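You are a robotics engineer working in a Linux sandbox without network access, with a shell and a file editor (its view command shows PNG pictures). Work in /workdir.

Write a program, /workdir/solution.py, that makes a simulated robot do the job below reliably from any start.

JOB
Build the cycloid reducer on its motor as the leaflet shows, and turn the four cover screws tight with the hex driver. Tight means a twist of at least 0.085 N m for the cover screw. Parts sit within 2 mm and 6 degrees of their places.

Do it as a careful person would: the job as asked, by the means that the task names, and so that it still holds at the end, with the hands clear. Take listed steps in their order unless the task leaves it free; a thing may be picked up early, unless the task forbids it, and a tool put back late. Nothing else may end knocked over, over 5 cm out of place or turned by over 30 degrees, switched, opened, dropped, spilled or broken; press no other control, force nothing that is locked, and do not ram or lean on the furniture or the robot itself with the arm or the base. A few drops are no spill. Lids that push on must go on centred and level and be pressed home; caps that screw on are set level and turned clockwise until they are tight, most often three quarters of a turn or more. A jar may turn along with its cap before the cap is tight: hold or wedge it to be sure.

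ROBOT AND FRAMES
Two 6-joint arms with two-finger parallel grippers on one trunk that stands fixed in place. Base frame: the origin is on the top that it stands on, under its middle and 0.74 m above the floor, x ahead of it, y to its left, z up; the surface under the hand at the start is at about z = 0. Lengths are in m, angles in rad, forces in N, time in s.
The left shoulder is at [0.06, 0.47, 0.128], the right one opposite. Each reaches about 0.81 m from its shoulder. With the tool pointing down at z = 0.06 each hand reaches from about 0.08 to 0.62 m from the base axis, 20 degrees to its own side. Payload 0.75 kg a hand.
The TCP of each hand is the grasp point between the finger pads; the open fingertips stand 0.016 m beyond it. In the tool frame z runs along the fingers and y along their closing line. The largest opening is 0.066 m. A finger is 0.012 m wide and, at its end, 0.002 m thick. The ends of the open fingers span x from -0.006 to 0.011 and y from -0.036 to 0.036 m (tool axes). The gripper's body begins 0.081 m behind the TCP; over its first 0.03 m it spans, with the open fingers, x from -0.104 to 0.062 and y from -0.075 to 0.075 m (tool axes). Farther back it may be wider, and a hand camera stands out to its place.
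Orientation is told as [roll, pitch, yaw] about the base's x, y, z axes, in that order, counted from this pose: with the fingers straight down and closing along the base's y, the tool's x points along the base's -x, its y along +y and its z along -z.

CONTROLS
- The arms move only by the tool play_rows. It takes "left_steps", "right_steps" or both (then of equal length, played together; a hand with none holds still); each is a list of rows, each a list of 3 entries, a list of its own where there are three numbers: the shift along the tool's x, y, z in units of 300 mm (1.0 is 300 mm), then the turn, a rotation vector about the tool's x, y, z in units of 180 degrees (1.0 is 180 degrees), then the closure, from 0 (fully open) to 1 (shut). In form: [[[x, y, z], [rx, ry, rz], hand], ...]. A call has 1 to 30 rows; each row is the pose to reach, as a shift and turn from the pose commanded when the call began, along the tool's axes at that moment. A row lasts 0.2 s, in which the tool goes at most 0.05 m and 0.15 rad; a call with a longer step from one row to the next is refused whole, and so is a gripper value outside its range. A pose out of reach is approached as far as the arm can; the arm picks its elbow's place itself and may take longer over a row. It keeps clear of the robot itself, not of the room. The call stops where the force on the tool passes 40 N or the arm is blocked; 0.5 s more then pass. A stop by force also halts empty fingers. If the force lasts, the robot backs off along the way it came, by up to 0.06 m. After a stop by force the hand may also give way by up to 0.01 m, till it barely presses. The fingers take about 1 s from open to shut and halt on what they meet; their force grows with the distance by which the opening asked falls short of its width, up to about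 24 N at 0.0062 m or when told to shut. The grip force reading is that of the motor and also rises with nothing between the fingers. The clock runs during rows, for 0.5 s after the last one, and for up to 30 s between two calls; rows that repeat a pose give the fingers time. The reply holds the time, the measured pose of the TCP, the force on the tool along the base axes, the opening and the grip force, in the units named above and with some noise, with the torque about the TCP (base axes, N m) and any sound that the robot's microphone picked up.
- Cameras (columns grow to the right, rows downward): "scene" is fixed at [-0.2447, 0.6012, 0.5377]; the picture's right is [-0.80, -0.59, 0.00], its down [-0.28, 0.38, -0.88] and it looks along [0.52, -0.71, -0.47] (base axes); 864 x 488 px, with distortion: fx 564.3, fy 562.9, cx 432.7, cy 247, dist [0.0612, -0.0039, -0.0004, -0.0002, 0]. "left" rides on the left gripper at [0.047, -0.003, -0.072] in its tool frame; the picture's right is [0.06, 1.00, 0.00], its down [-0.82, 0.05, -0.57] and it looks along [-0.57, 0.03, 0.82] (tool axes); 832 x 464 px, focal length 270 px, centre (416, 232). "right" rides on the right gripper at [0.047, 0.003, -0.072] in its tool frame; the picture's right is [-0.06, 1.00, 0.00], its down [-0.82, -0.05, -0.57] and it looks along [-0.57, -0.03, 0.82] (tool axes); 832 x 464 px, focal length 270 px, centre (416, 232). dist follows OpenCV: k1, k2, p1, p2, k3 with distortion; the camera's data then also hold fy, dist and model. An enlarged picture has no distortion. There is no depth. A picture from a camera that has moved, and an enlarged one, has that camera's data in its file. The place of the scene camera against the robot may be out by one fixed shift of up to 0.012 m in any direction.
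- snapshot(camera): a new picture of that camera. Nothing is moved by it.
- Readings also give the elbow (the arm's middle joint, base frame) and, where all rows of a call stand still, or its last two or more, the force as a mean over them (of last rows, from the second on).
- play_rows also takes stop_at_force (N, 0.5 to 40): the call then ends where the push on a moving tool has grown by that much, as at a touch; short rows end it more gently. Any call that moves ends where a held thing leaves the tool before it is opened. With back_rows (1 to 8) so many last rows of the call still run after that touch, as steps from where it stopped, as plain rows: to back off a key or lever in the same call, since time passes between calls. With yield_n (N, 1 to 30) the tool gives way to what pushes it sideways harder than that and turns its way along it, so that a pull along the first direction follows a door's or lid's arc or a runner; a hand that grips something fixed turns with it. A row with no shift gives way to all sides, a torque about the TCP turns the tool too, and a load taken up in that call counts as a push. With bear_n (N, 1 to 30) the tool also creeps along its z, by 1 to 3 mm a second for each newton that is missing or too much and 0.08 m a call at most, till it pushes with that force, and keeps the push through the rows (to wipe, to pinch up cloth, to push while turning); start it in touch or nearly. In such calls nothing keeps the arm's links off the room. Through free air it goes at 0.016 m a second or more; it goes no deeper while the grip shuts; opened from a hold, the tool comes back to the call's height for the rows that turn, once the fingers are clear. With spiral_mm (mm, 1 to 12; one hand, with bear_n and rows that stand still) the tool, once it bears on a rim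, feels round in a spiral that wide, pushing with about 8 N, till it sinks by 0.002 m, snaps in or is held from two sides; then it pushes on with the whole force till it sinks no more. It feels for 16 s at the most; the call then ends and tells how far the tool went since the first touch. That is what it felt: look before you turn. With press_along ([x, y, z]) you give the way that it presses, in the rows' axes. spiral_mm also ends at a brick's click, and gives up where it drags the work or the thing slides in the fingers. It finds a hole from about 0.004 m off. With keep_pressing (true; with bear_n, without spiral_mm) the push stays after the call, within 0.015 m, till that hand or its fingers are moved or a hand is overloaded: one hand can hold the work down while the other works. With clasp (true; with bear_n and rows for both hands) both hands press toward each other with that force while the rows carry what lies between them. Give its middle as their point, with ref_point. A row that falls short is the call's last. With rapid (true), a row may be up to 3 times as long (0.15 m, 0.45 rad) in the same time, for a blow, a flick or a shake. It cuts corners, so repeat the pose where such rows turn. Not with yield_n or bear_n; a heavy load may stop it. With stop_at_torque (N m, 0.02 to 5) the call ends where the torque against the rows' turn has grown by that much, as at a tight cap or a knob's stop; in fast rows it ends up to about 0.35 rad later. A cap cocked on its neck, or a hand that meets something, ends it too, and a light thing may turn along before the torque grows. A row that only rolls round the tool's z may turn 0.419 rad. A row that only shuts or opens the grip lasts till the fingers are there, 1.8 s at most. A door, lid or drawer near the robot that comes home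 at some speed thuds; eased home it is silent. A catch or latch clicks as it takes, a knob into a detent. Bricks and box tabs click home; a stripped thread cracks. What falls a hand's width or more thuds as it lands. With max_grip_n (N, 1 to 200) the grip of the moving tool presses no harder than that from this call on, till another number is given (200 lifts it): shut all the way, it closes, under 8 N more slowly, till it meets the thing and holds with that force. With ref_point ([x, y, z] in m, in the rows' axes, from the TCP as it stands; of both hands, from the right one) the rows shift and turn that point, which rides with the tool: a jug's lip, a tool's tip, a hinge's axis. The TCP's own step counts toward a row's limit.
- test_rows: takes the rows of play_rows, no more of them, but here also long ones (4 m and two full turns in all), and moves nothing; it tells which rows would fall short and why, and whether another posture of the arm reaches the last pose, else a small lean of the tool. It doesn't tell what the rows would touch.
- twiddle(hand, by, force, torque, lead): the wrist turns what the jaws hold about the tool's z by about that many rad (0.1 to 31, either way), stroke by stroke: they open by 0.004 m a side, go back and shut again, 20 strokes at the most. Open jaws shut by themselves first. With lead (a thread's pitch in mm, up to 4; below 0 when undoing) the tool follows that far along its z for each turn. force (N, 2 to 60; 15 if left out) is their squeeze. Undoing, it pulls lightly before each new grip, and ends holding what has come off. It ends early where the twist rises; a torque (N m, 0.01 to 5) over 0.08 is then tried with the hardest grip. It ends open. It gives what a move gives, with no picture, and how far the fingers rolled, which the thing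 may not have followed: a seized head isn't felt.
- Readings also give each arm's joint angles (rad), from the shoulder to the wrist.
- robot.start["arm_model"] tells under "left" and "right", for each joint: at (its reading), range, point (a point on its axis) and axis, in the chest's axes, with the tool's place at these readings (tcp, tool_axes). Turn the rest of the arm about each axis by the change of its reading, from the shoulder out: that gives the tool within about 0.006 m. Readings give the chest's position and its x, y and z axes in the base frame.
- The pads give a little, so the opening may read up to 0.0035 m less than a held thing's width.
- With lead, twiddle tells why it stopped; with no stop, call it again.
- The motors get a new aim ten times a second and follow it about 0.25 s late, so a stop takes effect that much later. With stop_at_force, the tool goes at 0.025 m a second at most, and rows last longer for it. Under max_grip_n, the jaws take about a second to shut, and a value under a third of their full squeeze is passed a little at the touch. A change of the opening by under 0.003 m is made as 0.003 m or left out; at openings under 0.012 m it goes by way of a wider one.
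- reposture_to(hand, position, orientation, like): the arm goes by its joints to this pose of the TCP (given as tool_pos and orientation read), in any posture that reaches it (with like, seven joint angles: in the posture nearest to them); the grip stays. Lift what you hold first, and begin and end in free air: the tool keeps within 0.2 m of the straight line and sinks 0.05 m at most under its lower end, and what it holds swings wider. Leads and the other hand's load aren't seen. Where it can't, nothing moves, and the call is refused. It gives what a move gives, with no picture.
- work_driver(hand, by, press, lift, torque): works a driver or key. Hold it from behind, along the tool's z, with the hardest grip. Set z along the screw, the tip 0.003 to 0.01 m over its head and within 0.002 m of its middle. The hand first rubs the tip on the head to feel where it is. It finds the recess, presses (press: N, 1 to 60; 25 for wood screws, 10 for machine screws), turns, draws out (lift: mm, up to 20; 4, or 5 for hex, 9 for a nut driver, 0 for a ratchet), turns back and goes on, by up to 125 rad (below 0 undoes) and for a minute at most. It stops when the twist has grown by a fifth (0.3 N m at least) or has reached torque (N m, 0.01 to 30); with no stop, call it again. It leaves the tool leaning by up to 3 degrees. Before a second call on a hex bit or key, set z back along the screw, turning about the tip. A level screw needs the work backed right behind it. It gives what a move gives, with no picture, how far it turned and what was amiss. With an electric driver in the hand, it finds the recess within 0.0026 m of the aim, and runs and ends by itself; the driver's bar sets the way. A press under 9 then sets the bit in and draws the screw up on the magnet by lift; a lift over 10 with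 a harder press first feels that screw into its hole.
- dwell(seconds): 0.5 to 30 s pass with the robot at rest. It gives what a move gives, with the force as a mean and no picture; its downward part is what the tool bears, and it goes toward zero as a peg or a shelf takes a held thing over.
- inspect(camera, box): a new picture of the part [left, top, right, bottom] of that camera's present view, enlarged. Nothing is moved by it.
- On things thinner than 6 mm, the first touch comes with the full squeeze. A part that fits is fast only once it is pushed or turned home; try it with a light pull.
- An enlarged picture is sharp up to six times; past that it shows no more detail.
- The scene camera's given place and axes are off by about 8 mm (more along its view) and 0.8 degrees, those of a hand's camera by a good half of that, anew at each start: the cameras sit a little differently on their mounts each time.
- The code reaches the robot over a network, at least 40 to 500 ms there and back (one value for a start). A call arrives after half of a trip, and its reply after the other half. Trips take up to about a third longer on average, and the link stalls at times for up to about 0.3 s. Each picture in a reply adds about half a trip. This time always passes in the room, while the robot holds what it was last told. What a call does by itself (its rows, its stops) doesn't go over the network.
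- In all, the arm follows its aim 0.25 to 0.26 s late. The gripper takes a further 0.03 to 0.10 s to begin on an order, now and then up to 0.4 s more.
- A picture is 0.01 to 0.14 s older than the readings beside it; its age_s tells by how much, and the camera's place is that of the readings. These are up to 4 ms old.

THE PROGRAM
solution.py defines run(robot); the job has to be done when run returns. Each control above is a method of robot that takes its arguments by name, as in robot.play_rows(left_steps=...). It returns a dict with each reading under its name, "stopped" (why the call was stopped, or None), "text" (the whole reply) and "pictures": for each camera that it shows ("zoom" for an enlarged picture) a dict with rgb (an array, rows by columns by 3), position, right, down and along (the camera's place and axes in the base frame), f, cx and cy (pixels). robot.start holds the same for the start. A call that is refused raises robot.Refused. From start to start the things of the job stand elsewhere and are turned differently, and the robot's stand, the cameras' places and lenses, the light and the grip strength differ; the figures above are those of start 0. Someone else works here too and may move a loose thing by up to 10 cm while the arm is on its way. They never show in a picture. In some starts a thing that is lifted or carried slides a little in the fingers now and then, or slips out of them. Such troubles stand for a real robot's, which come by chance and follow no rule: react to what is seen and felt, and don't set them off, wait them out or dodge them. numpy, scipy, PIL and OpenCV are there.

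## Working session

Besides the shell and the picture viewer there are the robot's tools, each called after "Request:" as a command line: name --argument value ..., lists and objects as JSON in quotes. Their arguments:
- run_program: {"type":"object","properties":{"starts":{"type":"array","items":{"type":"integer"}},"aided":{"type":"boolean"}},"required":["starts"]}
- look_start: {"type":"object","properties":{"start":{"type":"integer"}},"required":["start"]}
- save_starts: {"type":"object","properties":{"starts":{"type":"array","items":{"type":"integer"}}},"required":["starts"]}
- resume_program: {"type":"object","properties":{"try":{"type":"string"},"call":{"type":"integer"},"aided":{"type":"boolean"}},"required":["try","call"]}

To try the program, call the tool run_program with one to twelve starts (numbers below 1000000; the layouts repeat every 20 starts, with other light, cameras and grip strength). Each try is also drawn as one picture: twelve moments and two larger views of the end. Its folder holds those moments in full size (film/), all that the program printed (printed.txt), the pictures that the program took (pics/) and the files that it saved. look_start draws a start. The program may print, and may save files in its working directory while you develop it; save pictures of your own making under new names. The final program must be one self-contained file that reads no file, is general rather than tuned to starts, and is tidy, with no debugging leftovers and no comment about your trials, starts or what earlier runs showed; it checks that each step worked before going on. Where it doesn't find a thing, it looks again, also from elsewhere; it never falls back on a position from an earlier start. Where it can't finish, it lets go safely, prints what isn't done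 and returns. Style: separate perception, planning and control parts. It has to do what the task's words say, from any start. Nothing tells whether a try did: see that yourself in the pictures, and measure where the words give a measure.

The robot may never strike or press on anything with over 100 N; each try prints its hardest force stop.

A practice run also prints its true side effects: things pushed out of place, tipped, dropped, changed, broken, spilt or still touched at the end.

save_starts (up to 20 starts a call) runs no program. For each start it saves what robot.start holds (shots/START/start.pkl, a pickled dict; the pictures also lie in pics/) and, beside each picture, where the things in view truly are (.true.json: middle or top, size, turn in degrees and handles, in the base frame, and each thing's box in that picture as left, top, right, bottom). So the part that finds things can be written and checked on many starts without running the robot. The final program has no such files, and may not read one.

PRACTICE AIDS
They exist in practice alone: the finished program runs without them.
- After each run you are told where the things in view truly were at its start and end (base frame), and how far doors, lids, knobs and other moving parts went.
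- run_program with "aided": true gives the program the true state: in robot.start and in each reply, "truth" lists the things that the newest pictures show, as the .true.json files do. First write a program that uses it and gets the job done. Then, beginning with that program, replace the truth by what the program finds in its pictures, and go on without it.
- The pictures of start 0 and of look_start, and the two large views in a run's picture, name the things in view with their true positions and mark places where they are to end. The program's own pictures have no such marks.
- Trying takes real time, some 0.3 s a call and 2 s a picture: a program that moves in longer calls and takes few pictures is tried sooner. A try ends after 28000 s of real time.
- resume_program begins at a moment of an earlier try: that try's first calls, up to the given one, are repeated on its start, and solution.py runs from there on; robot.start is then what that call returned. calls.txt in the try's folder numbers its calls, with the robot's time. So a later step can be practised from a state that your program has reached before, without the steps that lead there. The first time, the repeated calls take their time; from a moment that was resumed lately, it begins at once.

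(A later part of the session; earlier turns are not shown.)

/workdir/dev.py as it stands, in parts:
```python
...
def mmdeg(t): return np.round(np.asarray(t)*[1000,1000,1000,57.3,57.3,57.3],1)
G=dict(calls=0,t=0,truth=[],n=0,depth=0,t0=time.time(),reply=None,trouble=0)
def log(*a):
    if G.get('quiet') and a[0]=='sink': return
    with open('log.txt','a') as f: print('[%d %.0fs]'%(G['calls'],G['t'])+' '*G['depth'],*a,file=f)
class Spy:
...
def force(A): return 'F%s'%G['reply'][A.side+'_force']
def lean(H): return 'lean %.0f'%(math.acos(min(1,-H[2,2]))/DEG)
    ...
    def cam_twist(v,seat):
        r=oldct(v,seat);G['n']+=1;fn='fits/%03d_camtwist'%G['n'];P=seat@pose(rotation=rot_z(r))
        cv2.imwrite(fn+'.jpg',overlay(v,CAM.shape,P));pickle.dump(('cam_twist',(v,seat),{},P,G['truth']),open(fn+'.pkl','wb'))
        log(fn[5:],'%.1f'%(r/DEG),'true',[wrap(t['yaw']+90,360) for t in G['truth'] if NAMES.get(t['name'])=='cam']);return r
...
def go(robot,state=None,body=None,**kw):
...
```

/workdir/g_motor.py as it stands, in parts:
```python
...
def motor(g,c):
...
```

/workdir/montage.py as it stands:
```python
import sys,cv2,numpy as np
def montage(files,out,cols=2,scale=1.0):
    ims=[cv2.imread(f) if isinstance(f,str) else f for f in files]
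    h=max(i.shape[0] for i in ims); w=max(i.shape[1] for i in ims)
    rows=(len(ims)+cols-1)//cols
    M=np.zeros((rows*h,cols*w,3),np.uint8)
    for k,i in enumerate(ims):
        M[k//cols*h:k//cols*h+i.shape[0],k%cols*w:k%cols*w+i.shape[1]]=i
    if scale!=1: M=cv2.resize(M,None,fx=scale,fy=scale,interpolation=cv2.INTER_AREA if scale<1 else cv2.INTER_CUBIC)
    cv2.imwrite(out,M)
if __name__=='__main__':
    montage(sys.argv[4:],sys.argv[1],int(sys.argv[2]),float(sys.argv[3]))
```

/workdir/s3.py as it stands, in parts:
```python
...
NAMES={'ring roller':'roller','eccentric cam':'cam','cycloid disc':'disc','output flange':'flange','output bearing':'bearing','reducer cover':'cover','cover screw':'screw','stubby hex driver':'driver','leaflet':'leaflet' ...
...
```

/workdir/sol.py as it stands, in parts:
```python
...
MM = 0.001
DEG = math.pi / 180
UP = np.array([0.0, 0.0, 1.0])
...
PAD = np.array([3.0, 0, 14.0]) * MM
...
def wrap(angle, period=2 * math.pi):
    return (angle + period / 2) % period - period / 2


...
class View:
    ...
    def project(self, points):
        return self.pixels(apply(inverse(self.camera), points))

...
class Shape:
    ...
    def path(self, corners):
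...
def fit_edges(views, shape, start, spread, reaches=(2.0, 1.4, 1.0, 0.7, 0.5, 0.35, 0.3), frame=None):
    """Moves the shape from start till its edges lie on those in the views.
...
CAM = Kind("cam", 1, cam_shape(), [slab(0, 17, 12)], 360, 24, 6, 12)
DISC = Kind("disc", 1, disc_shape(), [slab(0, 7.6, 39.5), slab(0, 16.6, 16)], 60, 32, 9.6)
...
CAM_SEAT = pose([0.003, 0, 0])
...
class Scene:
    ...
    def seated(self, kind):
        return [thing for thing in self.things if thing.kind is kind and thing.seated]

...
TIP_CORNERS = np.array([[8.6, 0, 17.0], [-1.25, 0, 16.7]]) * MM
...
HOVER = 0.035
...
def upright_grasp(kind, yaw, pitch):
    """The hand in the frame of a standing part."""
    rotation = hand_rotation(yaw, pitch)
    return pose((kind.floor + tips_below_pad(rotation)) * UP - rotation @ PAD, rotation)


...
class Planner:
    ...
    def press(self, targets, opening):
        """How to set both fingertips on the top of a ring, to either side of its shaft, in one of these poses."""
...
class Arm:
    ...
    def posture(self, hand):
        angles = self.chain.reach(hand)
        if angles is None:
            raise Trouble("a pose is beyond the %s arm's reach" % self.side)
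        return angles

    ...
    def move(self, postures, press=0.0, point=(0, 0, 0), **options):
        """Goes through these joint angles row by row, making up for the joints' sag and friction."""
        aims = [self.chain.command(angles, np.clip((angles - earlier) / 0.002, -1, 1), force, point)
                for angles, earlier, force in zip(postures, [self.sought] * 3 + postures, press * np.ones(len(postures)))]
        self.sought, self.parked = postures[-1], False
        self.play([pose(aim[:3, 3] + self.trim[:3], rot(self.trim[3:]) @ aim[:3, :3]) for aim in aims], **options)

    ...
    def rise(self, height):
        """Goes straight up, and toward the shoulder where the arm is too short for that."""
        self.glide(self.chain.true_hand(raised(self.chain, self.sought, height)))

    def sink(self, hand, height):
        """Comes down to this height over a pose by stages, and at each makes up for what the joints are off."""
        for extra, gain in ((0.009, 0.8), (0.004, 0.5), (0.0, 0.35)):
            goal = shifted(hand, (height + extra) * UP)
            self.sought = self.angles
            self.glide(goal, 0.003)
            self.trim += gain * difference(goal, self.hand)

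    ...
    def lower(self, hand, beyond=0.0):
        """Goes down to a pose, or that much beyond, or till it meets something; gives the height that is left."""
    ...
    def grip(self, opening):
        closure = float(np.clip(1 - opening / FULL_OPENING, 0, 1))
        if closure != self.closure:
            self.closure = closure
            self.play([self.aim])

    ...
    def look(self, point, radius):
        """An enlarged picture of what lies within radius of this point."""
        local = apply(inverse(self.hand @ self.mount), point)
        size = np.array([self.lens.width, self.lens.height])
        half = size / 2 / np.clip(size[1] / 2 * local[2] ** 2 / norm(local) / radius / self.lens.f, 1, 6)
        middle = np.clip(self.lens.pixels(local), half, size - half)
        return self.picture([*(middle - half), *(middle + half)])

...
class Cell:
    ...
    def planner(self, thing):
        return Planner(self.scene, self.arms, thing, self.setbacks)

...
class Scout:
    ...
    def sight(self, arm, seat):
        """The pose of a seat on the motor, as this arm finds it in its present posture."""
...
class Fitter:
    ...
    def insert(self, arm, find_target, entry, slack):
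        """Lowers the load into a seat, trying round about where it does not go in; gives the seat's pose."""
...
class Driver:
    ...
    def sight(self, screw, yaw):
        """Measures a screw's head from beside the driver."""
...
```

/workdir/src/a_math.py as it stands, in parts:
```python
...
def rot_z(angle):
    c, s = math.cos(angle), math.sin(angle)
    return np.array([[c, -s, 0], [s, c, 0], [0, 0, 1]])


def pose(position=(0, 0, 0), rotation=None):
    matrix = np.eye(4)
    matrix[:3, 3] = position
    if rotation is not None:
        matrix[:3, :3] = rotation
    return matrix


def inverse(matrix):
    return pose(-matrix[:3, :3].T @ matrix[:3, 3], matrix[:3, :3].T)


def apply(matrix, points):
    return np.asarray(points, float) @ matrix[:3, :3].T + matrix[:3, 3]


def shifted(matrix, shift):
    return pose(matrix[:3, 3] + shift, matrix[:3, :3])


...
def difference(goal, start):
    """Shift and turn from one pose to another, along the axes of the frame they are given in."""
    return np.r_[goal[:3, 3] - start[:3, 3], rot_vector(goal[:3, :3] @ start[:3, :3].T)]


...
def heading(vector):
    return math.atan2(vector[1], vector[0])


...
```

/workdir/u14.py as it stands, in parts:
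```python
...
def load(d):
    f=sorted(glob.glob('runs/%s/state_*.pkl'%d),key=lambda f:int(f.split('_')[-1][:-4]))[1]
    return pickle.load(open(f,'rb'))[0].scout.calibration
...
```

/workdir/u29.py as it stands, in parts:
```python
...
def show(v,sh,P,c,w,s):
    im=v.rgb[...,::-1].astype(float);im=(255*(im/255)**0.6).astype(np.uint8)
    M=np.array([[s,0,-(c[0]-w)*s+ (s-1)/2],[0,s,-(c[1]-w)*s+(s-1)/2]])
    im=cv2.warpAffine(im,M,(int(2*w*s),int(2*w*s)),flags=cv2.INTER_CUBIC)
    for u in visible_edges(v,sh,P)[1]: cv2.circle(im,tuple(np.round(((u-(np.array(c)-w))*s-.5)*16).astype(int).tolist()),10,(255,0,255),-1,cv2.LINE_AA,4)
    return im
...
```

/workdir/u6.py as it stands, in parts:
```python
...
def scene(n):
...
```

```bash
cd /workdir; cut -c1-170 runs/056_start16/log.txt | head -70; python3 montage.py v/m.png 3 0.6 $(ls runs/056_start16/fits/*camtwist.jpg | head -6)
```

```text
[416 620s] 071_assembly 0.50/2447 [ 0.2 -0.2 -0.3 -0.2  0.1  0.1]  0.3s
[417 620s] 072_camtwist -7.8 true [-8.0]
[420 625s] sink -> [ 0.4  0.1  0.5 -0.  -0.   0. ] trim [ 0.8 -1.   1. ]
[424 631s] 073_assembly 0.49/2411 [-0.1 -0.  -0.5 -0.2  0.   0.1]  0.3s
[425 631s] 074_camtwist -7.8 true [-8.0]
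[428 636s] sink -> [ 0.   0.1 -2.1  0.2  0.2 -0.1] trim [ 0.3 -1.6  0.3]
[432 641s] 075_assembly 0.50/2407 [ 0.2 -0.2 -0.2 -0.2  0.   0. ]  0.2s
[433 641s] 076_camtwist -7.6 true [-8.0]
[436 646s] sink -> [-0.2  0.5  0.8  0.  -0.  -0.1] trim [ 0.6 -1.2  0.7]
[440 651s] 077_assembly 0.50/2410 [ 0.1 -0.3 -0.4 -0.2  0.   0.1]  0.3s
[441 651s] 078_camtwist -7.6 true [-8.0]
[444 656s] sink -> [-1.  -0.3 -1.4  0.3  0.   0. ] trim [ 0.2 -1.3 -0.2]
[448 662s] 079_assembly 0.49/2415 [ 0.1 -0.3 -0.2 -0.2  0.   0. ]  0.3s
[449 662s] 080_camtwist -7.6 true [-7.0]
[452 666s] sink -> [ 0.3  0.4 -0.7  0.3  0.   0.1] trim [ 0.5 -1.3 -1. ]
[456 672s] 081_assembly 0.50/2387 [ 0.  -0.1 -0.1 -0.2 -0.2  0.1]  0.3s
[457 672s] 082_camtwist -7.3 true [-7.0]
[460 676s] sink -> [-0.3 -0.1 -0.4  0.1  0.2 -0.1] trim [ 0.7 -1.3  0.4]
[463 682s] TROUBLE Trouble('the cam does not turn')
[466 684s] 083_assembly 0.49/2377 [ 0.   0.  -0.3 -0.2 -0.1  0.1]  0.3s
[467 684s] 084_camtwist -7.6 true [-7.0]
[470 689s] sink -> [ 0.5  0.3 -0.6 -0.   0.  -0.1] trim [ 0.1 -1.1 -0.4]
[474 694s] 085_assembly 0.49/2406 [ 0.1 -0.1 -0.1 -0.2  0.   0.1]  0.2s
[475 694s] 086_camtwist -7.6 true [-7.0]
[478 699s] sink -> [ 0.4  0.2 -1.9 -0.   0.  -0.1] trim [-0.2 -1.4 -0.2]
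[482 704s] 087_assembly 0.50/2408 [-0.  -0.2 -0.5 -0.2  0.   0.1]  0.3s
[483 704s] 088_camtwist -7.4 true [-7.0]
[486 710s] sink -> [-0.8 -0.  -2.5  0.2  0.3 -0.1] trim [ 0.4 -1.3  0.4]
[490 715s] 089_assembly 0.50/2415 [ 0.  -0.1 -0.4 -0.2  0.   0.1]  0.3s
[491 715s] 090_camtwist -7.1 true [-7.0]
[494 720s] sink -> [-0.5  0.  -3.2  0.2  0.4 -0.1] trim [ 0.8 -1.  -0.7]
[498 725s] 091_assembly 0.50/2389 [-0.1 -0.2 -0.3 -0.3  0.   0. ]  0.3s
[499 725s] 092_camtwist -7.4 true [-7.0]
[502 730s] sink -> [-0.1  0.7 -1.3  0.2  0.  -0. ] trim [ 0.2 -1.7 -0.7]
[506 736s] 093_assembly 0.50/2408 [ 0.2 -0.3 -0.5 -0.2  0.   0.1]  0.3s
[507 736s] 094_camtwist -7.1 true [-7.0]
[510 741s] sink -> [-0.2  0.3 -4.1  0.4  0.4 -0.1] trim [-0.  -1.7  0.3]
[513 746s] TROUBLE Trouble('the cam does not turn')
[540 778s] find_parts -> {'flange': 1, 'bearing': 1, 'cover': 1, 'screw': 4}
[540 778s] fit ===== flange 0
[542 784s]  095_fallen_flange 0.58/546 [ 1.  -0.4  1.3 -0.5  0.  -6. ] true-err [-20.2  -4.5   1.3] yaw -0.0 tilt 0 0.1s
[542 784s]  take right flange at [405. -79.  26.] lean 24 cost 0.3
[545 789s]   096_resting_flange 0.68/482 [ 0.3 -0.7 -0.   0.   0.1 -0. ] true-err [-19.9  -5.2   1.3] yaw -0.0 tilt 0 0.1s
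[548 792s]   sink -> [ 0.2 -0.8 -1.  -0.2  0.1  0. ] trim [-0.6 -0.2 -0.3]
[556 802s]   lower -> [0.4 0.4 0.4 0.1 0.  0. ] F[1.0, 1.3, 2.6]
[558 805s]  take -> w 24.2
[559 808s]  insert right lean 24
[560 808s]   097_held_flange 0.58/400 [-0.3 -0.6  0.5  0.5 -0.4  4.1] true-err [-17.2  -3.4  -0.1] yaw 4.0 tilt 0 0.1s
[560 808s]   098_held_flange 0.58/400 [-0.3 -0.6  0.5  0.5 -0.4  4.1] true-err [-17.2  -3.4  -0.1] yaw 4.0 tilt 0 0.5s
[561 808s]   099_assembly 0.59/1314 [ 0.9  0.3  0.1 -0.1 -0.2 -0.1]  0.2s
[564 812s]   sink -> [ 1.4  1.4  3.6  0.3 -0.3  0. ] trim [-0.8  0.6  1.4]
[573 822s]   lower -> [ 0.7  0.3  3.3  0.4 -0.2 -0.2] F[-3.5, -6.1, -4.3]
[574 827s]   circle -> [-0.2 -0.4  0.6 -0.2  0.  -0.1] F[6.1, 11.7, 7.4] (0.0025, 5)
[575 828s]   lower -> [-0.1 -0.1  0.7 -0.1 -0.  -0.1] F[1.8, 4.7, 3.5]
[579 832s]  100_seated_flange 0.65/481 [-0.1 -0.6  0.4 -0.4  0.4 -3.9] true-err [-17.5  -3.8   0. ] yaw -0.4 tilt 0 0.1s
```

View /workdir/v/m.png

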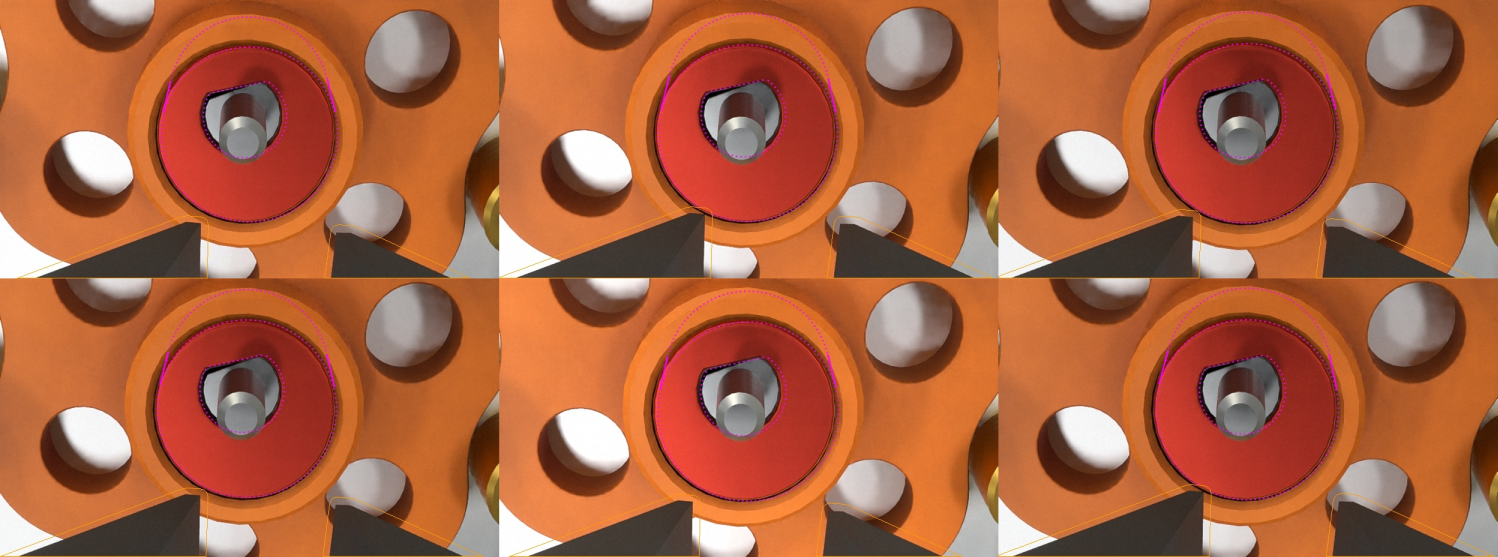

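```bash
cd /workdir && cat > solution.py <<'E'
import sys; sys.path.insert(0,'/workdir'); import dev
from dev import *
def body(job):
    s=job.fitter;motor, cam = s.scene.fixtures["motor"], s.scene.seated(CAM)[0]
    plan = s.cell.planner(cam).press([motor @ CAM_SEAT @ pose(rotation=rot_z(turn)) for turn in (0, -0.4, 0.4)], 0.014)
    arm, grasp = plan.arm, inverse(motor @ CAM_SEAT) @ plan.target @ plan.grasp.hand
    log(arm.side,lean(plan.target@plan.grasp.hand),heading(grasp[:3,1])/DEG)
    s.cell.go(arm, arm.posture(shifted(plan.target @ plan.grasp.hand, HOVER * UP)))
    arm.grip(plan.grasp.width);log('w',arm.opening)
    for F,ang,drag in ((5,15,0),(10,15,0),(2,15,0),(6,0,0.004),(6,-15,0),(0,0,0)):
        seat = s.scout.sight(arm, CAM_SEAT)
        twist = sol.cam_twist(arm.look(apply(seat, CAM.height * UP), 0.015), seat)
        if not F: break
        hands=[seat@pose([0,drag*k,0],rot_z((k-.5)*ang*DEG))@grasp for k in np.r_[0,0,0,np.linspace(0,1,10),1]]
        arm.sink(hands[0],0.004);arm.lower(hands[0],0.001)
        arm.move([arm.posture(h) for h in hands],F,TIP_CORNERS.mean(0))
        log('F',F,ang,drag,mmdeg(difference(arm.hand,hands[-1])),force(arm))
        v=arm.look(apply(seat, CAM.height * UP), 0.02);cv2.imwrite('t%d_%d.jpg'%(F,ang),v.rgb[...,::-1])
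        arm.rise(HOVER)
def run(robot): dev.go(robot,state='/workdir/runs/044_start16/state_412.pkl',body=body)
E
python3 - <<'E'
import sys; sys.path.insert(0,'/workdir')
from dev import *
import u29
name,a,kw,P,truth=pickle.load(open('runs/056_start16/fits/097_held_flange.pkl','rb'));v,k,h,g=a[:4]
c=v.project(apply(P,[0,0,0.008]));c=(416,110)
ims=[u29.show(v,k.shape,Q,c,170,2.5)[150:650] for Q in (P,P@pose(rotation=rot_z(-4*DEG)))]
cv2.imwrite('v/m.png',np.hstack(ims))
for e in np.arange(-8,9,2):
    r=fit_edges([v],k.shape,P@pose(rotation=rot_z(e*DEG)),[.002,.0007,.002,.06,.06,.06],np.geomspace(1.5,.3,8),h@pose(PAD));print(e,'%.1f %.3f %d'%(heading((inverse(P)@r.pose)[:3,0])/DEG,r.share,r.count))
E
```

```text
-8 -9.1 0.570 402
-6 -4.3 0.573 403
-4 -4.2 0.578 403
-2 -4.2 0.573 403
0 0.1 0.593 400
2 0.1 0.590 400
4 5.0 0.570 395
6 5.0 0.570 395
8 10.2 0.568 398
```

View /workdir/v/m.png

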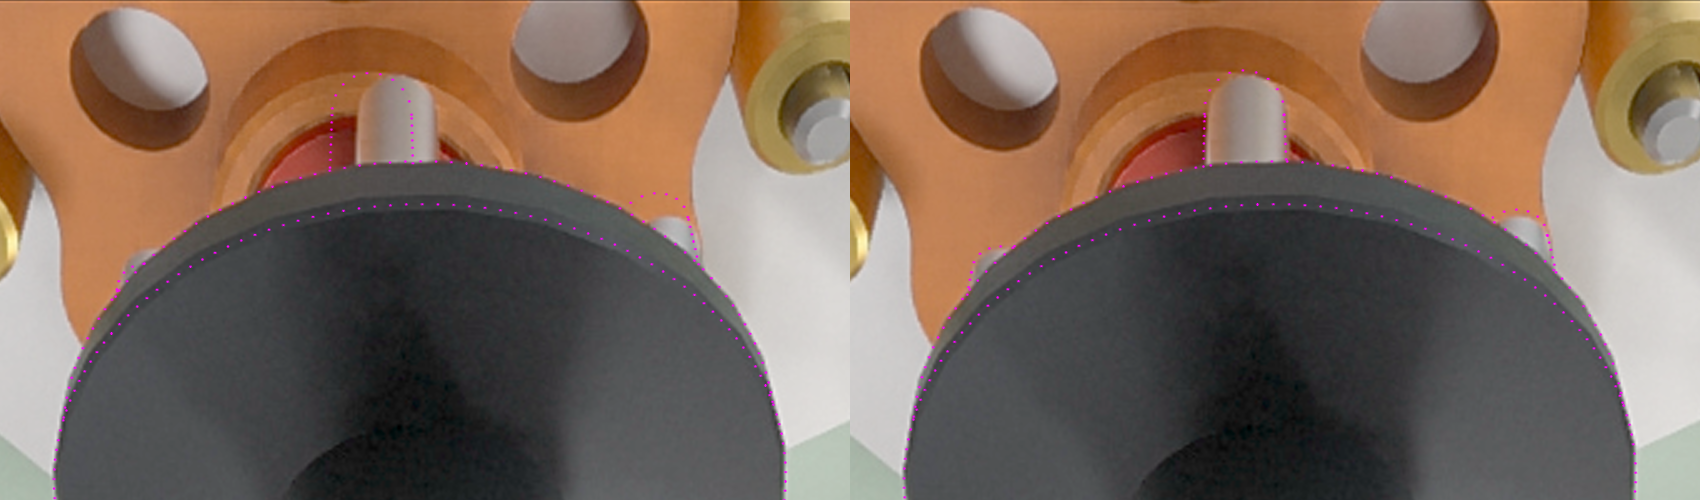

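Request:
resume_program --try "044_start16" --call 412 --aided true

```text
start 16: the program ran to its end; ended at 684 s after 55 calls; force stops 0; side effects: none; picture: runs/057_start16/film.png
truly, at the start (base frame, m): ring roller middle [0.298, 0.286, 0.008], turned -166.0 degrees; ring roller middle [0.267, 0.397, 0.008], turned 29.0 degrees; ring roller middle [0.247, 0.438, 0.008], turned 48.0 degrees; ring roller middle [0.462, 0.224, 0.008], turned 119.0 degrees; ring roller middle [0.206, 0.466, 0.008], turned 140.0 degrees; ring roller middle [0.386, 0.189, 0.008], turned 130.0 degrees; ring roller middle [0.169, 0.081, 0.008], turned 41.0 degrees; eccentric cam middle [0.312, 0.225, 0.009], turned 43.0 degrees; cycloid disc middle [0.407, 0.297, 0.009], turned 110.0 degrees; output flange middle [0.425, -0.075, 0.025], turned -156.0 degrees; output bearing middle [0.151, -0.202, 0.006], turned 29.0 degrees; reducer cover middle [0.372, -0.286, 0.01], turned 97.0 degrees; cover screw middle [0.388, -0.177, 0.004], turned -137.0 degrees; cover screw middle [0.491, 0.175, 0.004], turned 63.0 degrees; cover screw middle [0.439, -0.15, 0.004], turned -11.0 degrees; stubby hex driver middle [0.335, -0.155, 0.067], turned -90.0 degrees
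truly, at the end (base frame, m): ring roller middle [0.389, 0.109, 0.068], turned 178.0 degrees; ring roller middle [0.351, 0.11, 0.068], turned -11.0 degrees; ring roller middle [0.327, 0.08, 0.068], turned 4.0 degrees; ring roller middle [0.37, 0.026, 0.068], turned 92.0 degrees; ring roller middle [0.335, 0.043, 0.068], turned 140.0 degrees; ring roller middle [0.404, 0.043, 0.068], turned 109.0 degrees; ring roller middle [0.413, 0.08, 0.068], turned 71.0 degrees; eccentric cam middle [0.37, 0.067, 0.069], turned -97.0 degrees; cycloid disc middle [0.37, 0.067, 0.069], turned 90.0 degrees; output flange middle [0.425, -0.075, 0.025], turned -156.0 degrees; output bearing middle [0.151, -0.202, 0.006], turned 29.0 degrees; reducer cover middle [0.372, -0.286, 0.01], turned 97.0 degrees; cover screw middle [0.388, -0.177, 0.004], turned -137.0 degrees; cover screw middle [0.491, 0.175, 0.004], turned 63.0 degrees; cover screw middle [0.246, 0.107, 0.004], turned -162.0 degrees; cover screw middle [0.439, -0.15, 0.004], turned -11.0 degrees
calls 467 sim 684 real 77 troubles 0
```

```bash
cd /workdir && cut -c1-150 runs/057_start16/log.txt | grep -v assembly; python3 montage.py v/m.png 3 0.6 runs/057_start16/t*.jpg
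```

```text
[412 0s] left lean 0 67.08168819476707
[415 621s] w 0.0138
[417 621s] 072_camtwist -7.6 true [-8.0]
[420 626s] sink -> [ 0.2  0.5 -1.   0.1  0.  -0.1] trim [ 0.3 -1.  -0.1]
[422 628s] lower -> [ 0.2  0.8  0.3  0.1 -0.1 -0.1] F[1.0, -0.6, 3.0]
[423 632s] F 5 15 0 [ 1.7  1.6 -0.1  0.1  0.1 -0.2] F[-2.8, 4.4, 3.8]
[427 634s] 074_camtwist -7.8 true [-8.0]
[430 639s] sink -> [-0.8  0.4 -2.1  0.2  0.2 -0.3] trim [ 0.4 -1.5 -1. ]
[432 641s] lower -> [-0.  -0.6  0.  -0.2 -0.  -0.3] F[-0.9, 1.5, 1.8]
[433 644s] F 10 15 0 [ 1.  -0.1  0.1  0.2  0.1 -0.5] F[1.8, -1.0, 13.4]
[437 646s] 076_camtwist -7.5 true [-7.0]
[440 651s] sink -> [-0.  -0.3 -0.8 -0.1  0.1  0. ] trim [ 0.3 -1.1 -0.5]
[442 653s] lower -> [-0.1 -0.1  0.7  0.1  0.1  0.1] F[-0.2, 0.6, 3.5]
[443 657s] F 2 15 0 [ 0.1  0.6  0.2  0.2  0.1 -0.2] F[-8.2, 9.5, -1.0]
[447 659s] 078_camtwist -7.3 true [-7.0]
[450 664s] sink -> [-0.3  0.1 -2.9  0.1  0.1 -0.2] trim [ 0.6 -0.9 -0.5]
[452 666s] lower -> [ 0.4  0.4 -0.3  0.1 -0.2 -0.3] F[2.3, -3.3, 2.8]
[453 670s] F 6 0 0.004 [-3.1  0.3 -0.1  0.3  0.5 -0.2] F[-8.6, 10.0, 5.8]
[457 671s] 080_camtwist -6.6 true [-6.0]
[460 676s] sink -> [ 0.6 -0.1  1.   0.   0.   0.2] trim [-0.2 -1.1 -0.5]
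[462 678s] lower -> [ 0.3  0.6 -0.  -0.1 -0.1 -0. ] F[5.5, -5.8, 10.7]
[463 682s] F 6 -15 0 [-1.7 -0.6  0.2  0.   0.2  0.1] F[-0.1, -0.1, 6.7]
[467 684s] 082_camtwist -7.1 true [-7.0]
```

View /workdir/v/m.png

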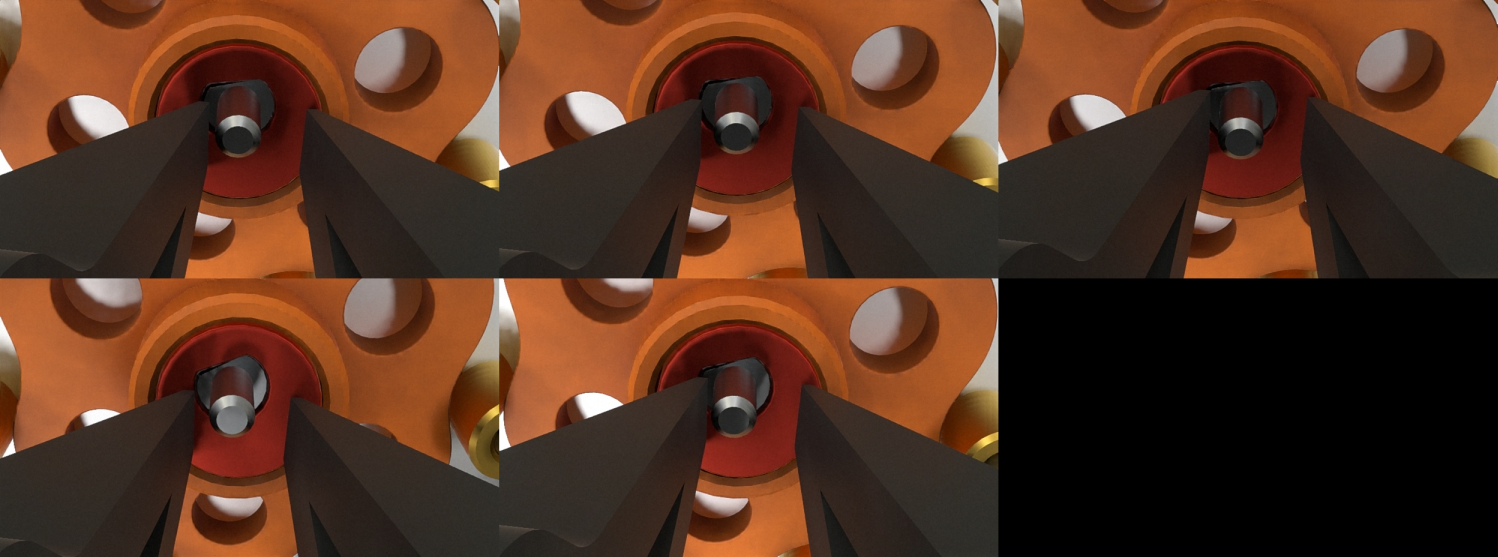

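```bash
cd /workdir && for d in 044_start16 042_start3 044_start2 044_start4 044_start7 042_start0 042_start5; do echo == $d; awk '/===== disc/{f=1} /===== flange/{f=0} f' runs/$d/log.txt | awk '/insert/{g=1} g' | grep -v assembly | cut -c1-150 | sed 's/  */ /g' | tail -12; done
```

```text
== 044_start16
[395 595s] insert left lean 0
[396 595s] 068_held_disc 0.86/477 [-0. 1. 0.1 -0.1 -0.3 -0. ] true-err [-18.8 -3.2 -0.5] yaw -0.6 tilt 0 0.0s
[400 598s] sink -> [-0. 0.4 -0.9 0.1 0.1 -0.2] trim [ 0.2 -0.6 0.2]
[408 608s] lower -> [ 0.9 1.2 0.2 0.1 -0.2 0. ] F[1.2, -0.8, 5.8]
[412 612s] 070_seated_disc 0.85/612 [-0.9 -0.4 0.1 -0.5 -0.1 0. ] true-err [-18.2 -3.8 -0.9] yaw -0.3 tilt 0 0.0s
== 042_start3
[465 764s] lower -> [ 0.2 -0.7 17.1 -0.5 -0.3 0.2] F[3.1, -5.6, 15.5]
[466 770s] wiggle -> z 102.5 F[-5.1, 8.2, -0.6]
[468 772s] 095_held_disc 0.81/473 [ 0. 0. 0.1 0.3 0.1 -0. ] true-err [-8.1 -0.9 -0.6] yaw -0.3 tilt 1 0.1s
[472 776s] sink -> [ 0.2 0.1 -1.1 -0.1 0.3 -0.1] trim [-1.3 -0.5 0.6]
[475 780s] lower -> [ 1.3 -0.5 17.3 -0.7 -0.5 0.2] F[3.5, -6.3, 14.1]
[476 786s] wiggle -> z 102.4 F[-3.0, 4.9, -0.2]
[478 787s] 097_held_disc 0.80/473 [ 0. -0. -0. 0.1 -0.1 0. ] true-err [-8. -0.9 -0.9] yaw -0.4 tilt 0 0.0s
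[482 792s] sink -> [-0.1 0.3 0.4 -0.1 0.1 0. ] trim [-0.6 0.4 -0.5]
[485 797s] lower -> [ 1.1 -0.4 17.2 -0.3 -0.4 0.3] F[0.5, -1.6, 10.4]
[486 802s] wiggle -> z 96.3 F[-1.8, 5.5, -3.3]
[490 808s] lower -> [ 1.7 0.2 0.3 -0.3 -0.3 0.2] F[4.6, -8.0, 12.5]
[494 812s] 099_seated_disc 0.88/605 [-0.4 0.6 0.3 -0.2 -0.4 -2. ] true-err [-8.6 -0.4 -0.8] yaw -0.2 tilt 0 0.0s
== 044_start2
[402 580s] insert right lean 0
[403 580s] 062_held_disc 0.84/468 [-0.5 0. 0.1 -0.1 0.2 -0. ] true-err [ 3.4 -3.2 -0.4] yaw -0.6 tilt 1 0.0s
[407 584s] sink -> [ 0.2 -0.1 1.6 0.1 -0. 0.1] trim [-0.9 0.1 0.7]
[408 585s] lower -> [ 0.6 0.4 23.4 0.4 -0.2 0.1] F[2.4, 3.0, 3.0]
[409 590s] circle -> [-1.4 0.7 16. -0.7 0.3 0.4] F[7.9, 12.2, 1.7] (0.0025, 5)
[415 598s] lower -> [-0.7 0.4 -0.1 -0.1 0. 0.4] F[0.8, -0.2, 3.1]
[419 602s] 064_seated_disc 0.87/596 [-0. -0.5 0.3 0. -0.4 0.3] true-err [ 4.1 -3.3 -0.8] yaw -0.7 tilt 0 0.0s
== 044_start4
[513 796s] insert left lean 12
[514 796s] 084_held_disc 0.87/460 [-0.3 0.7 -0.2 0. 0.1 0. ] true-err [-3.2 -3.5 -1.2] yaw -1.4 tilt 0 0.0s
[518 800s] sink -> [-0.8 -0.1 -1.9 -0.1 0.4 0. ] trim [-0.1 0.6 1.2]
[520 802s] lower -> [-0.1 0.8 20.4 -0.1 0. -0. ] F[-2.3, 4.7, 2.4]
[521 807s] circle -> [-0.9 1.6 11.4 0.8 0.5 -0.1] F[6.1, -11.6, 2.2] (0.0025, 5)
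[526 814s] lower -> [-1. 0.5 -0. 0.2 0.1 0. ] F[-4.9, 8.2, -3.1]
[530 817s] 086_seated_disc 0.85/616 [ 0. -0.5 0.1 0. -0.1 0. ] true-err [-3.5 -4.2 -1. ] yaw -1.3 tilt 0 0.0s
== 044_start7
[381 529s] sink -> [-0.4 0.3 -1.1 0.2 0.3 0.3] trim [-0. 0. -0.8]
[384 533s] lower -> [-0. -0. 17.1 -0.3 -0.2 0.3] F[4.1, -7.3, 10.3]
[385 538s] circle -> [-0.5 0.3 17. -0.3 -0.3 -0. ] F[-0.7, 2.5, 3.8] (0.0025, 5)
[386 542s] circle -> [-0.3 -0.2 16.8 -0.1 -0.3 -0. ] F[4.0, -7.6, 14.2] (0.003, 8)
[388 544s] 068_held_disc 0.85/449 [ 0.1 0.1 0.2 0.8 -0.5 0.1] true-err [-4. -3. 0.] yaw -0.0 tilt 1 0.0s
[392 547s] sink -> [-0.6 -0.3 -0.2 -0. 0. 0.1] trim [ 0.9 -0.7 2.6]
[395 550s] lower -> [ 0.5 -0.7 17.3 -0.3 -0.2 0. ] F[1.5, -2.6, 6.8]
[396 555s] circle -> [ 0.4 1.1 10.7 0.6 0.3 0.1] F[7.9, -12.4, 1.5] (0.0025, 5)
[400 560s] lower -> [ 1.1 0.3 2.5 -0. 0. 0.1] F[1.3, -0.1, 3.2]
[401 565s] circle -> [ 0.7 0.5 0.4 0.2 0.1 -0. ] F[7.6, -11.5, 5.6] (0.0025, 5)
[402 566s] lower -> [0.6 0.4 0.4 0.1 0. 0. ] F[3.9, -6.1, 3.1]
[406 569s] 070_seated_disc 0.85/590 [ 0.3 -0.6 0.1 -0.3 0.1 -0.1] true-err [-3.8 -3. -0.7] yaw -0.0 tilt 0 0.0s
== 042_start0
[465 670s] insert right lean 12
[466 670s] 081_held_disc 0.87/462 [-0. 0. 0. -0.1 -0.1 -0. ] true-err [-2.1 2.7 -0.6] yaw 0.2 tilt 0 0.0s
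[470 674s] sink -> [ 0.2 -0.2 -0. 0.3 0.1 0.1] trim [0. 0.1 0.3]
[477 682s] lower -> [-0.1 0.2 0.3 0.2 0. -0. ] F[-0.9, -2.7, 11.1]
[481 686s] 083_seated_disc 0.85/618 [ 0.4 -0.2 0.2 -0.4 -0.1 -0.1] true-err [-2.9 2.4 -0.7] yaw 0.3 tilt 0 0.0s
== 042_start5
[411 679s] insert left lean 23
[412 679s] 082_held_disc 0.85/488 [-0. 0. -0. 0. 0.1 0. ] true-err [ 5.2 3.8 -0.4] yaw 0.4 tilt 0 0.0s
[416 684s] sink -> [-0.8 0.1 -1.7 0.1 0.3 -0.2] trim [-0.4 -0.6 0.7]
[423 694s] lower -> [ 0.1 -0.4 0.3 -0.3 -0.3 -0.1] F[0.8, -1.6, 11.1]
[427 699s] 084_seated_disc 0.86/631 [ 0.1 -0.2 -0. 0. 0. -0. ] true-err [ 5.8 3.6 -0.8] yaw 0.5 tilt 0 0.0s
```

```bash
cd /workdir && cat > solution.py <<'E'
import sys; sys.path.insert(0,'/workdir'); import dev
from dev import *
def body(job):
    s=job.fitter;motor, disc = s.scene.fixtures["motor"], s.scene.seated(DISC)[0]
    arm=s.cell.arms[0];seat=motor@CAM_SEAT
    hand=seat@upright_grasp(DISC,-0.4,0)
    arm.grip(0.041);s.cell.go(arm,arm.posture(shifted(hand,HOVER*UP)))
    seat=s.scout.sight(arm,CAM_SEAT);hand=seat@upright_grasp(DISC,-0.4,0)
    arm.sink(hand,0.01);arm.lower(hand);arm.grip(0);hand=arm.hand;arm.sought=arm.angles;grasp=inverse(seat)@hand
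    def show(n):
        v=arm.look(apply(seat, CAM.height * UP), 0.015)
        T={NAMES.get(t['name']):t for t in G['truth']}
        log(n,'cam',wrap(T['cam']['yaw']+90,360),'%.1f'%(oldtw(v,seat)/DEG),T['cam']['centre'],'disc',wrap(T['disc']['yaw']-30,60),T['disc']['centre'][2],mmdeg(difference(arm.hand,hand)),force(arm))
    def play(n,rows):
        arm.move([arm.posture(seat@pose(np.array(r[:3])*MM,rot_z(r[3]*DEG))@grasp) for r in rows]);show(n)
    show('start')
    zs=[0,0,1,2,3,4,5,6,6,5,4,3,2,1,0,0]
    for n,(x,y) in (('+y',(0,2.5)),('-y',(0,-2.5)),('+y',(0,2.5)),('+x',(2.5,0)),('-x',(-2.5,0))):
        play('slide'+n,[(0,0,0,0)]+[(x,y,z,0) for z in zs]+[(0,0,0,0)]*2)
    for sg in (1,-1):
        for z in (1,5):
            play('orbit %d z%d'%(sg,z),[(0,0,z,0)]+[(2.5*math.cos(sg*k*.5),2.5*math.sin(sg*k*.5),z,0) for k in range(26)]+[(0,0,z,0),(0,0,0,0)])
    for sg in (1,-1):
        for n,(x,y) in (('+y',(0,2.5)),('-y',(0,-2.5)),('+x',(2.5,0))):
            play('twist %d %s'%(sg,n),[(0,0,1,-3*sg)]*3+[(x,y,1,-3*sg)]*2+[(x,y,1,a*sg) for a in (-2,-1,0,1,2,3,3)]+[(0,0,1,3*sg)]*2+[(0,0,0,0)]*2)
import sol;oldtw=sol.cam_twist
def run(robot): dev.go(robot,state='/workdir/runs/044_start16/state_412.pkl',body=body)
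E
```

```text
(no output)
```

Request:
resume_program --try "044_start16" --call 412 --aided true

```text
start 16: the program ran to its end; ended at 704 s after 43 calls; force stops 0; side effects: cy disc is still touched; picture: runs/058_start16/film.png
truly, at the start (base frame, m): ring roller middle [0.298, 0.286, 0.008], turned -166.0 degrees; ring roller middle [0.267, 0.397, 0.008], turned 29.0 degrees; ring roller middle [0.247, 0.438, 0.008], turned 48.0 degrees; ring roller middle [0.462, 0.224, 0.008], turned 119.0 degrees; ring roller middle [0.206, 0.466, 0.008], turned 140.0 degrees; ring roller middle [0.386, 0.189, 0.008], turned 130.0 degrees; ring roller middle [0.169, 0.081, 0.008], turned 41.0 degrees; eccentric cam middle [0.312, 0.225, 0.009], turned 43.0 degrees; cycloid disc middle [0.407, 0.297, 0.009], turned 110.0 degrees; output flange middle [0.425, -0.075, 0.025], turned -156.0 degrees; output bearing middle [0.151, -0.202, 0.006], turned 29.0 degrees; reducer cover middle [0.372, -0.286, 0.01], turned 97.0 degrees; cover screw middle [0.388, -0.177, 0.004], turned -137.0 degrees; cover screw middle [0.491, 0.175, 0.004], turned 63.0 degrees; cover screw middle [0.439, -0.15, 0.004], turned -11.0 degrees; stubby hex driver middle [0.335, -0.155, 0.067], turned -90.0 degrees
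truly, at the end (base frame, m): ring roller middle [0.389, 0.11, 0.068], turned 178.0 degrees; ring roller middle [0.351, 0.11, 0.068], turned -11.0 degrees; ring roller middle [0.327, 0.08, 0.068], turned 4.0 degrees; ring roller middle [0.37, 0.026, 0.068], turned 91.0 degrees; ring roller middle [0.335, 0.043, 0.068], turned 140.0 degrees; ring roller middle [0.405, 0.043, 0.068], turned 117.0 degrees; ring roller middle [0.413, 0.08, 0.068], turned 71.0 degrees; eccentric cam middle [0.37, 0.067, 0.069], turned -89.0 degrees; cycloid disc middle [0.371, 0.067, 0.069], turned 92.0 degrees; output flange middle [0.425, -0.075, 0.025], turned -156.0 degrees; output bearing middle [0.151, -0.202, 0.006], turned 29.0 degrees; reducer cover middle [0.372, -0.286, 0.01], turned 97.0 degrees; cover screw middle [0.388, -0.177, 0.004], turned -137.0 degrees; cover screw middle [0.491, 0.175, 0.004], turned 63.0 degrees; cover screw middle [0.246, 0.107, 0.004], turned -162.0 degrees; cover screw middle [0.439, -0.15, 0.004], turned -11.0 degrees
calls 455 sim 704 real 155 troubles 0
```

```bash
cd /workdir && cut -c1-170 runs/058_start16/log.txt | grep -v assembly
```

```text
[419 625s] sink -> [-0.1  0.8  0.1  0.1 -0.  -0.2] trim [ 0.7 -0.8 -0.1]
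[423 629s] lower -> [0.3 0.4 0.3 0.2 0.1 0.1] F[-0.1, 1.0, 1.3]
[425 630s] start cam -2.0 -2.1 [0.37, 0.067, 0.069] disc 2.0 0.069 [ 0.7 -1.8  0.4 -0.2 -0.  -0. ] F[-0.2, -0.3, 1.8]
[427 635s] slide+y cam 2.0 2.2 [0.37, 0.067, 0.069] disc 3.0 0.069 [ 1.  -1.9  0.3  0.   0.1  0.2] F[8.5, -12.2, 0.5]
[429 639s] slide-y cam -5.0 -5.5 [0.37, 0.067, 0.069] disc 3.0 0.069 [ 0.8 -1.8  0.5 -0.   0.2  0.2] F[-8.2, 11.6, -0.9]
[431 644s] slide+y cam 2.0 1.4 [0.37, 0.067, 0.069] disc 2.0 0.069 [ 1.1 -1.8  0.2  0.   0.1  0. ] F[9.0, -11.2, -0.1]
[433 648s] slide+x cam 1.0 0.5 [0.37, 0.067, 0.069] disc 3.0 0.069 [ 0.8 -1.6  0.3 -0.   0.1  0.2] F[8.9, -13.1, 0.1]
[435 653s] slide-x cam 0.0 -0.0 [0.37, 0.067, 0.069] disc 3.0 0.069 [ 0.6 -1.1  0.3 -0.1  0.2  0.2] F[-7.4, 10.1, -1.5]
[437 660s] orbit 1 z1 cam 0.0 -0.0 [0.37, 0.067, 0.069] disc 2.0 0.069 [ 1.  -2.   0.5  0.1  0.1 -0. ] F[6.5, -10.2, -0.8]
[439 666s] orbit 1 z5 cam 1.0 0.6 [0.37, 0.067, 0.069] disc 2.0 0.069 [ 1.1 -2.   0.6  0.   0.1 -0. ] F[3.8, -5.1, 1.4]
[441 673s] orbit -1 z1 cam 2.0 1.9 [0.37, 0.067, 0.069] disc 3.0 0.069 [ 0.6 -1.8  0.3 -0.   0.2  0.3] F[8.9, -13.3, 0.5]
[443 680s] orbit -1 z5 cam 1.0 0.8 [0.37, 0.067, 0.069] disc 2.0 0.069 [ 0.3 -1.7 -0.   0.2  0.2  0. ] F[9.2, -12.4, 0.5]
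[445 684s] twist 1 +y cam 1.0 0.6 [0.37, 0.067, 0.069] disc 2.0 0.069 [ 0.4 -1.9  0.1 -0.2  0.   0.1] F[7.6, -10.0, 4.9]
[447 688s] twist 1 -y cam 0.0 -0.7 [0.37, 0.067, 0.069] disc 2.0 0.069 [ 0.8 -2.   0.8 -0.1  0.2  0.2] F[3.2, -3.9, -0.1]
[449 692s] twist 1 +x cam 0.0 -0.0 [0.37, 0.067, 0.069] disc 2.0 0.069 [ 0.6 -2.2  0.1 -0.1  0.1  0.2] F[5.3, -7.1, 3.9]
[451 696s] twist -1 +y cam 0.0 -0.0 [0.37, 0.067, 0.069] disc 2.0 0.069 [ 1.  -1.9  0.2 -0.1  0.1 -0.3] F[-0.5, -0.5, 4.2]
[453 700s] twist -1 -y cam -3.0 -3.1 [0.37, 0.067, 0.069] disc 2.0 0.069 [ 0.8 -1.8  0.3 -0.   0.1  0.1] F[-1.5, 0.8, 1.3]
[455 704s] twist -1 +x cam 1.0 0.5 [0.37, 0.067, 0.069] disc 2.0 0.069 [ 1.4 -1.6 -0.1  0.1  0.2 -0. ] F[-0.3, 0.6, 4.1]
```

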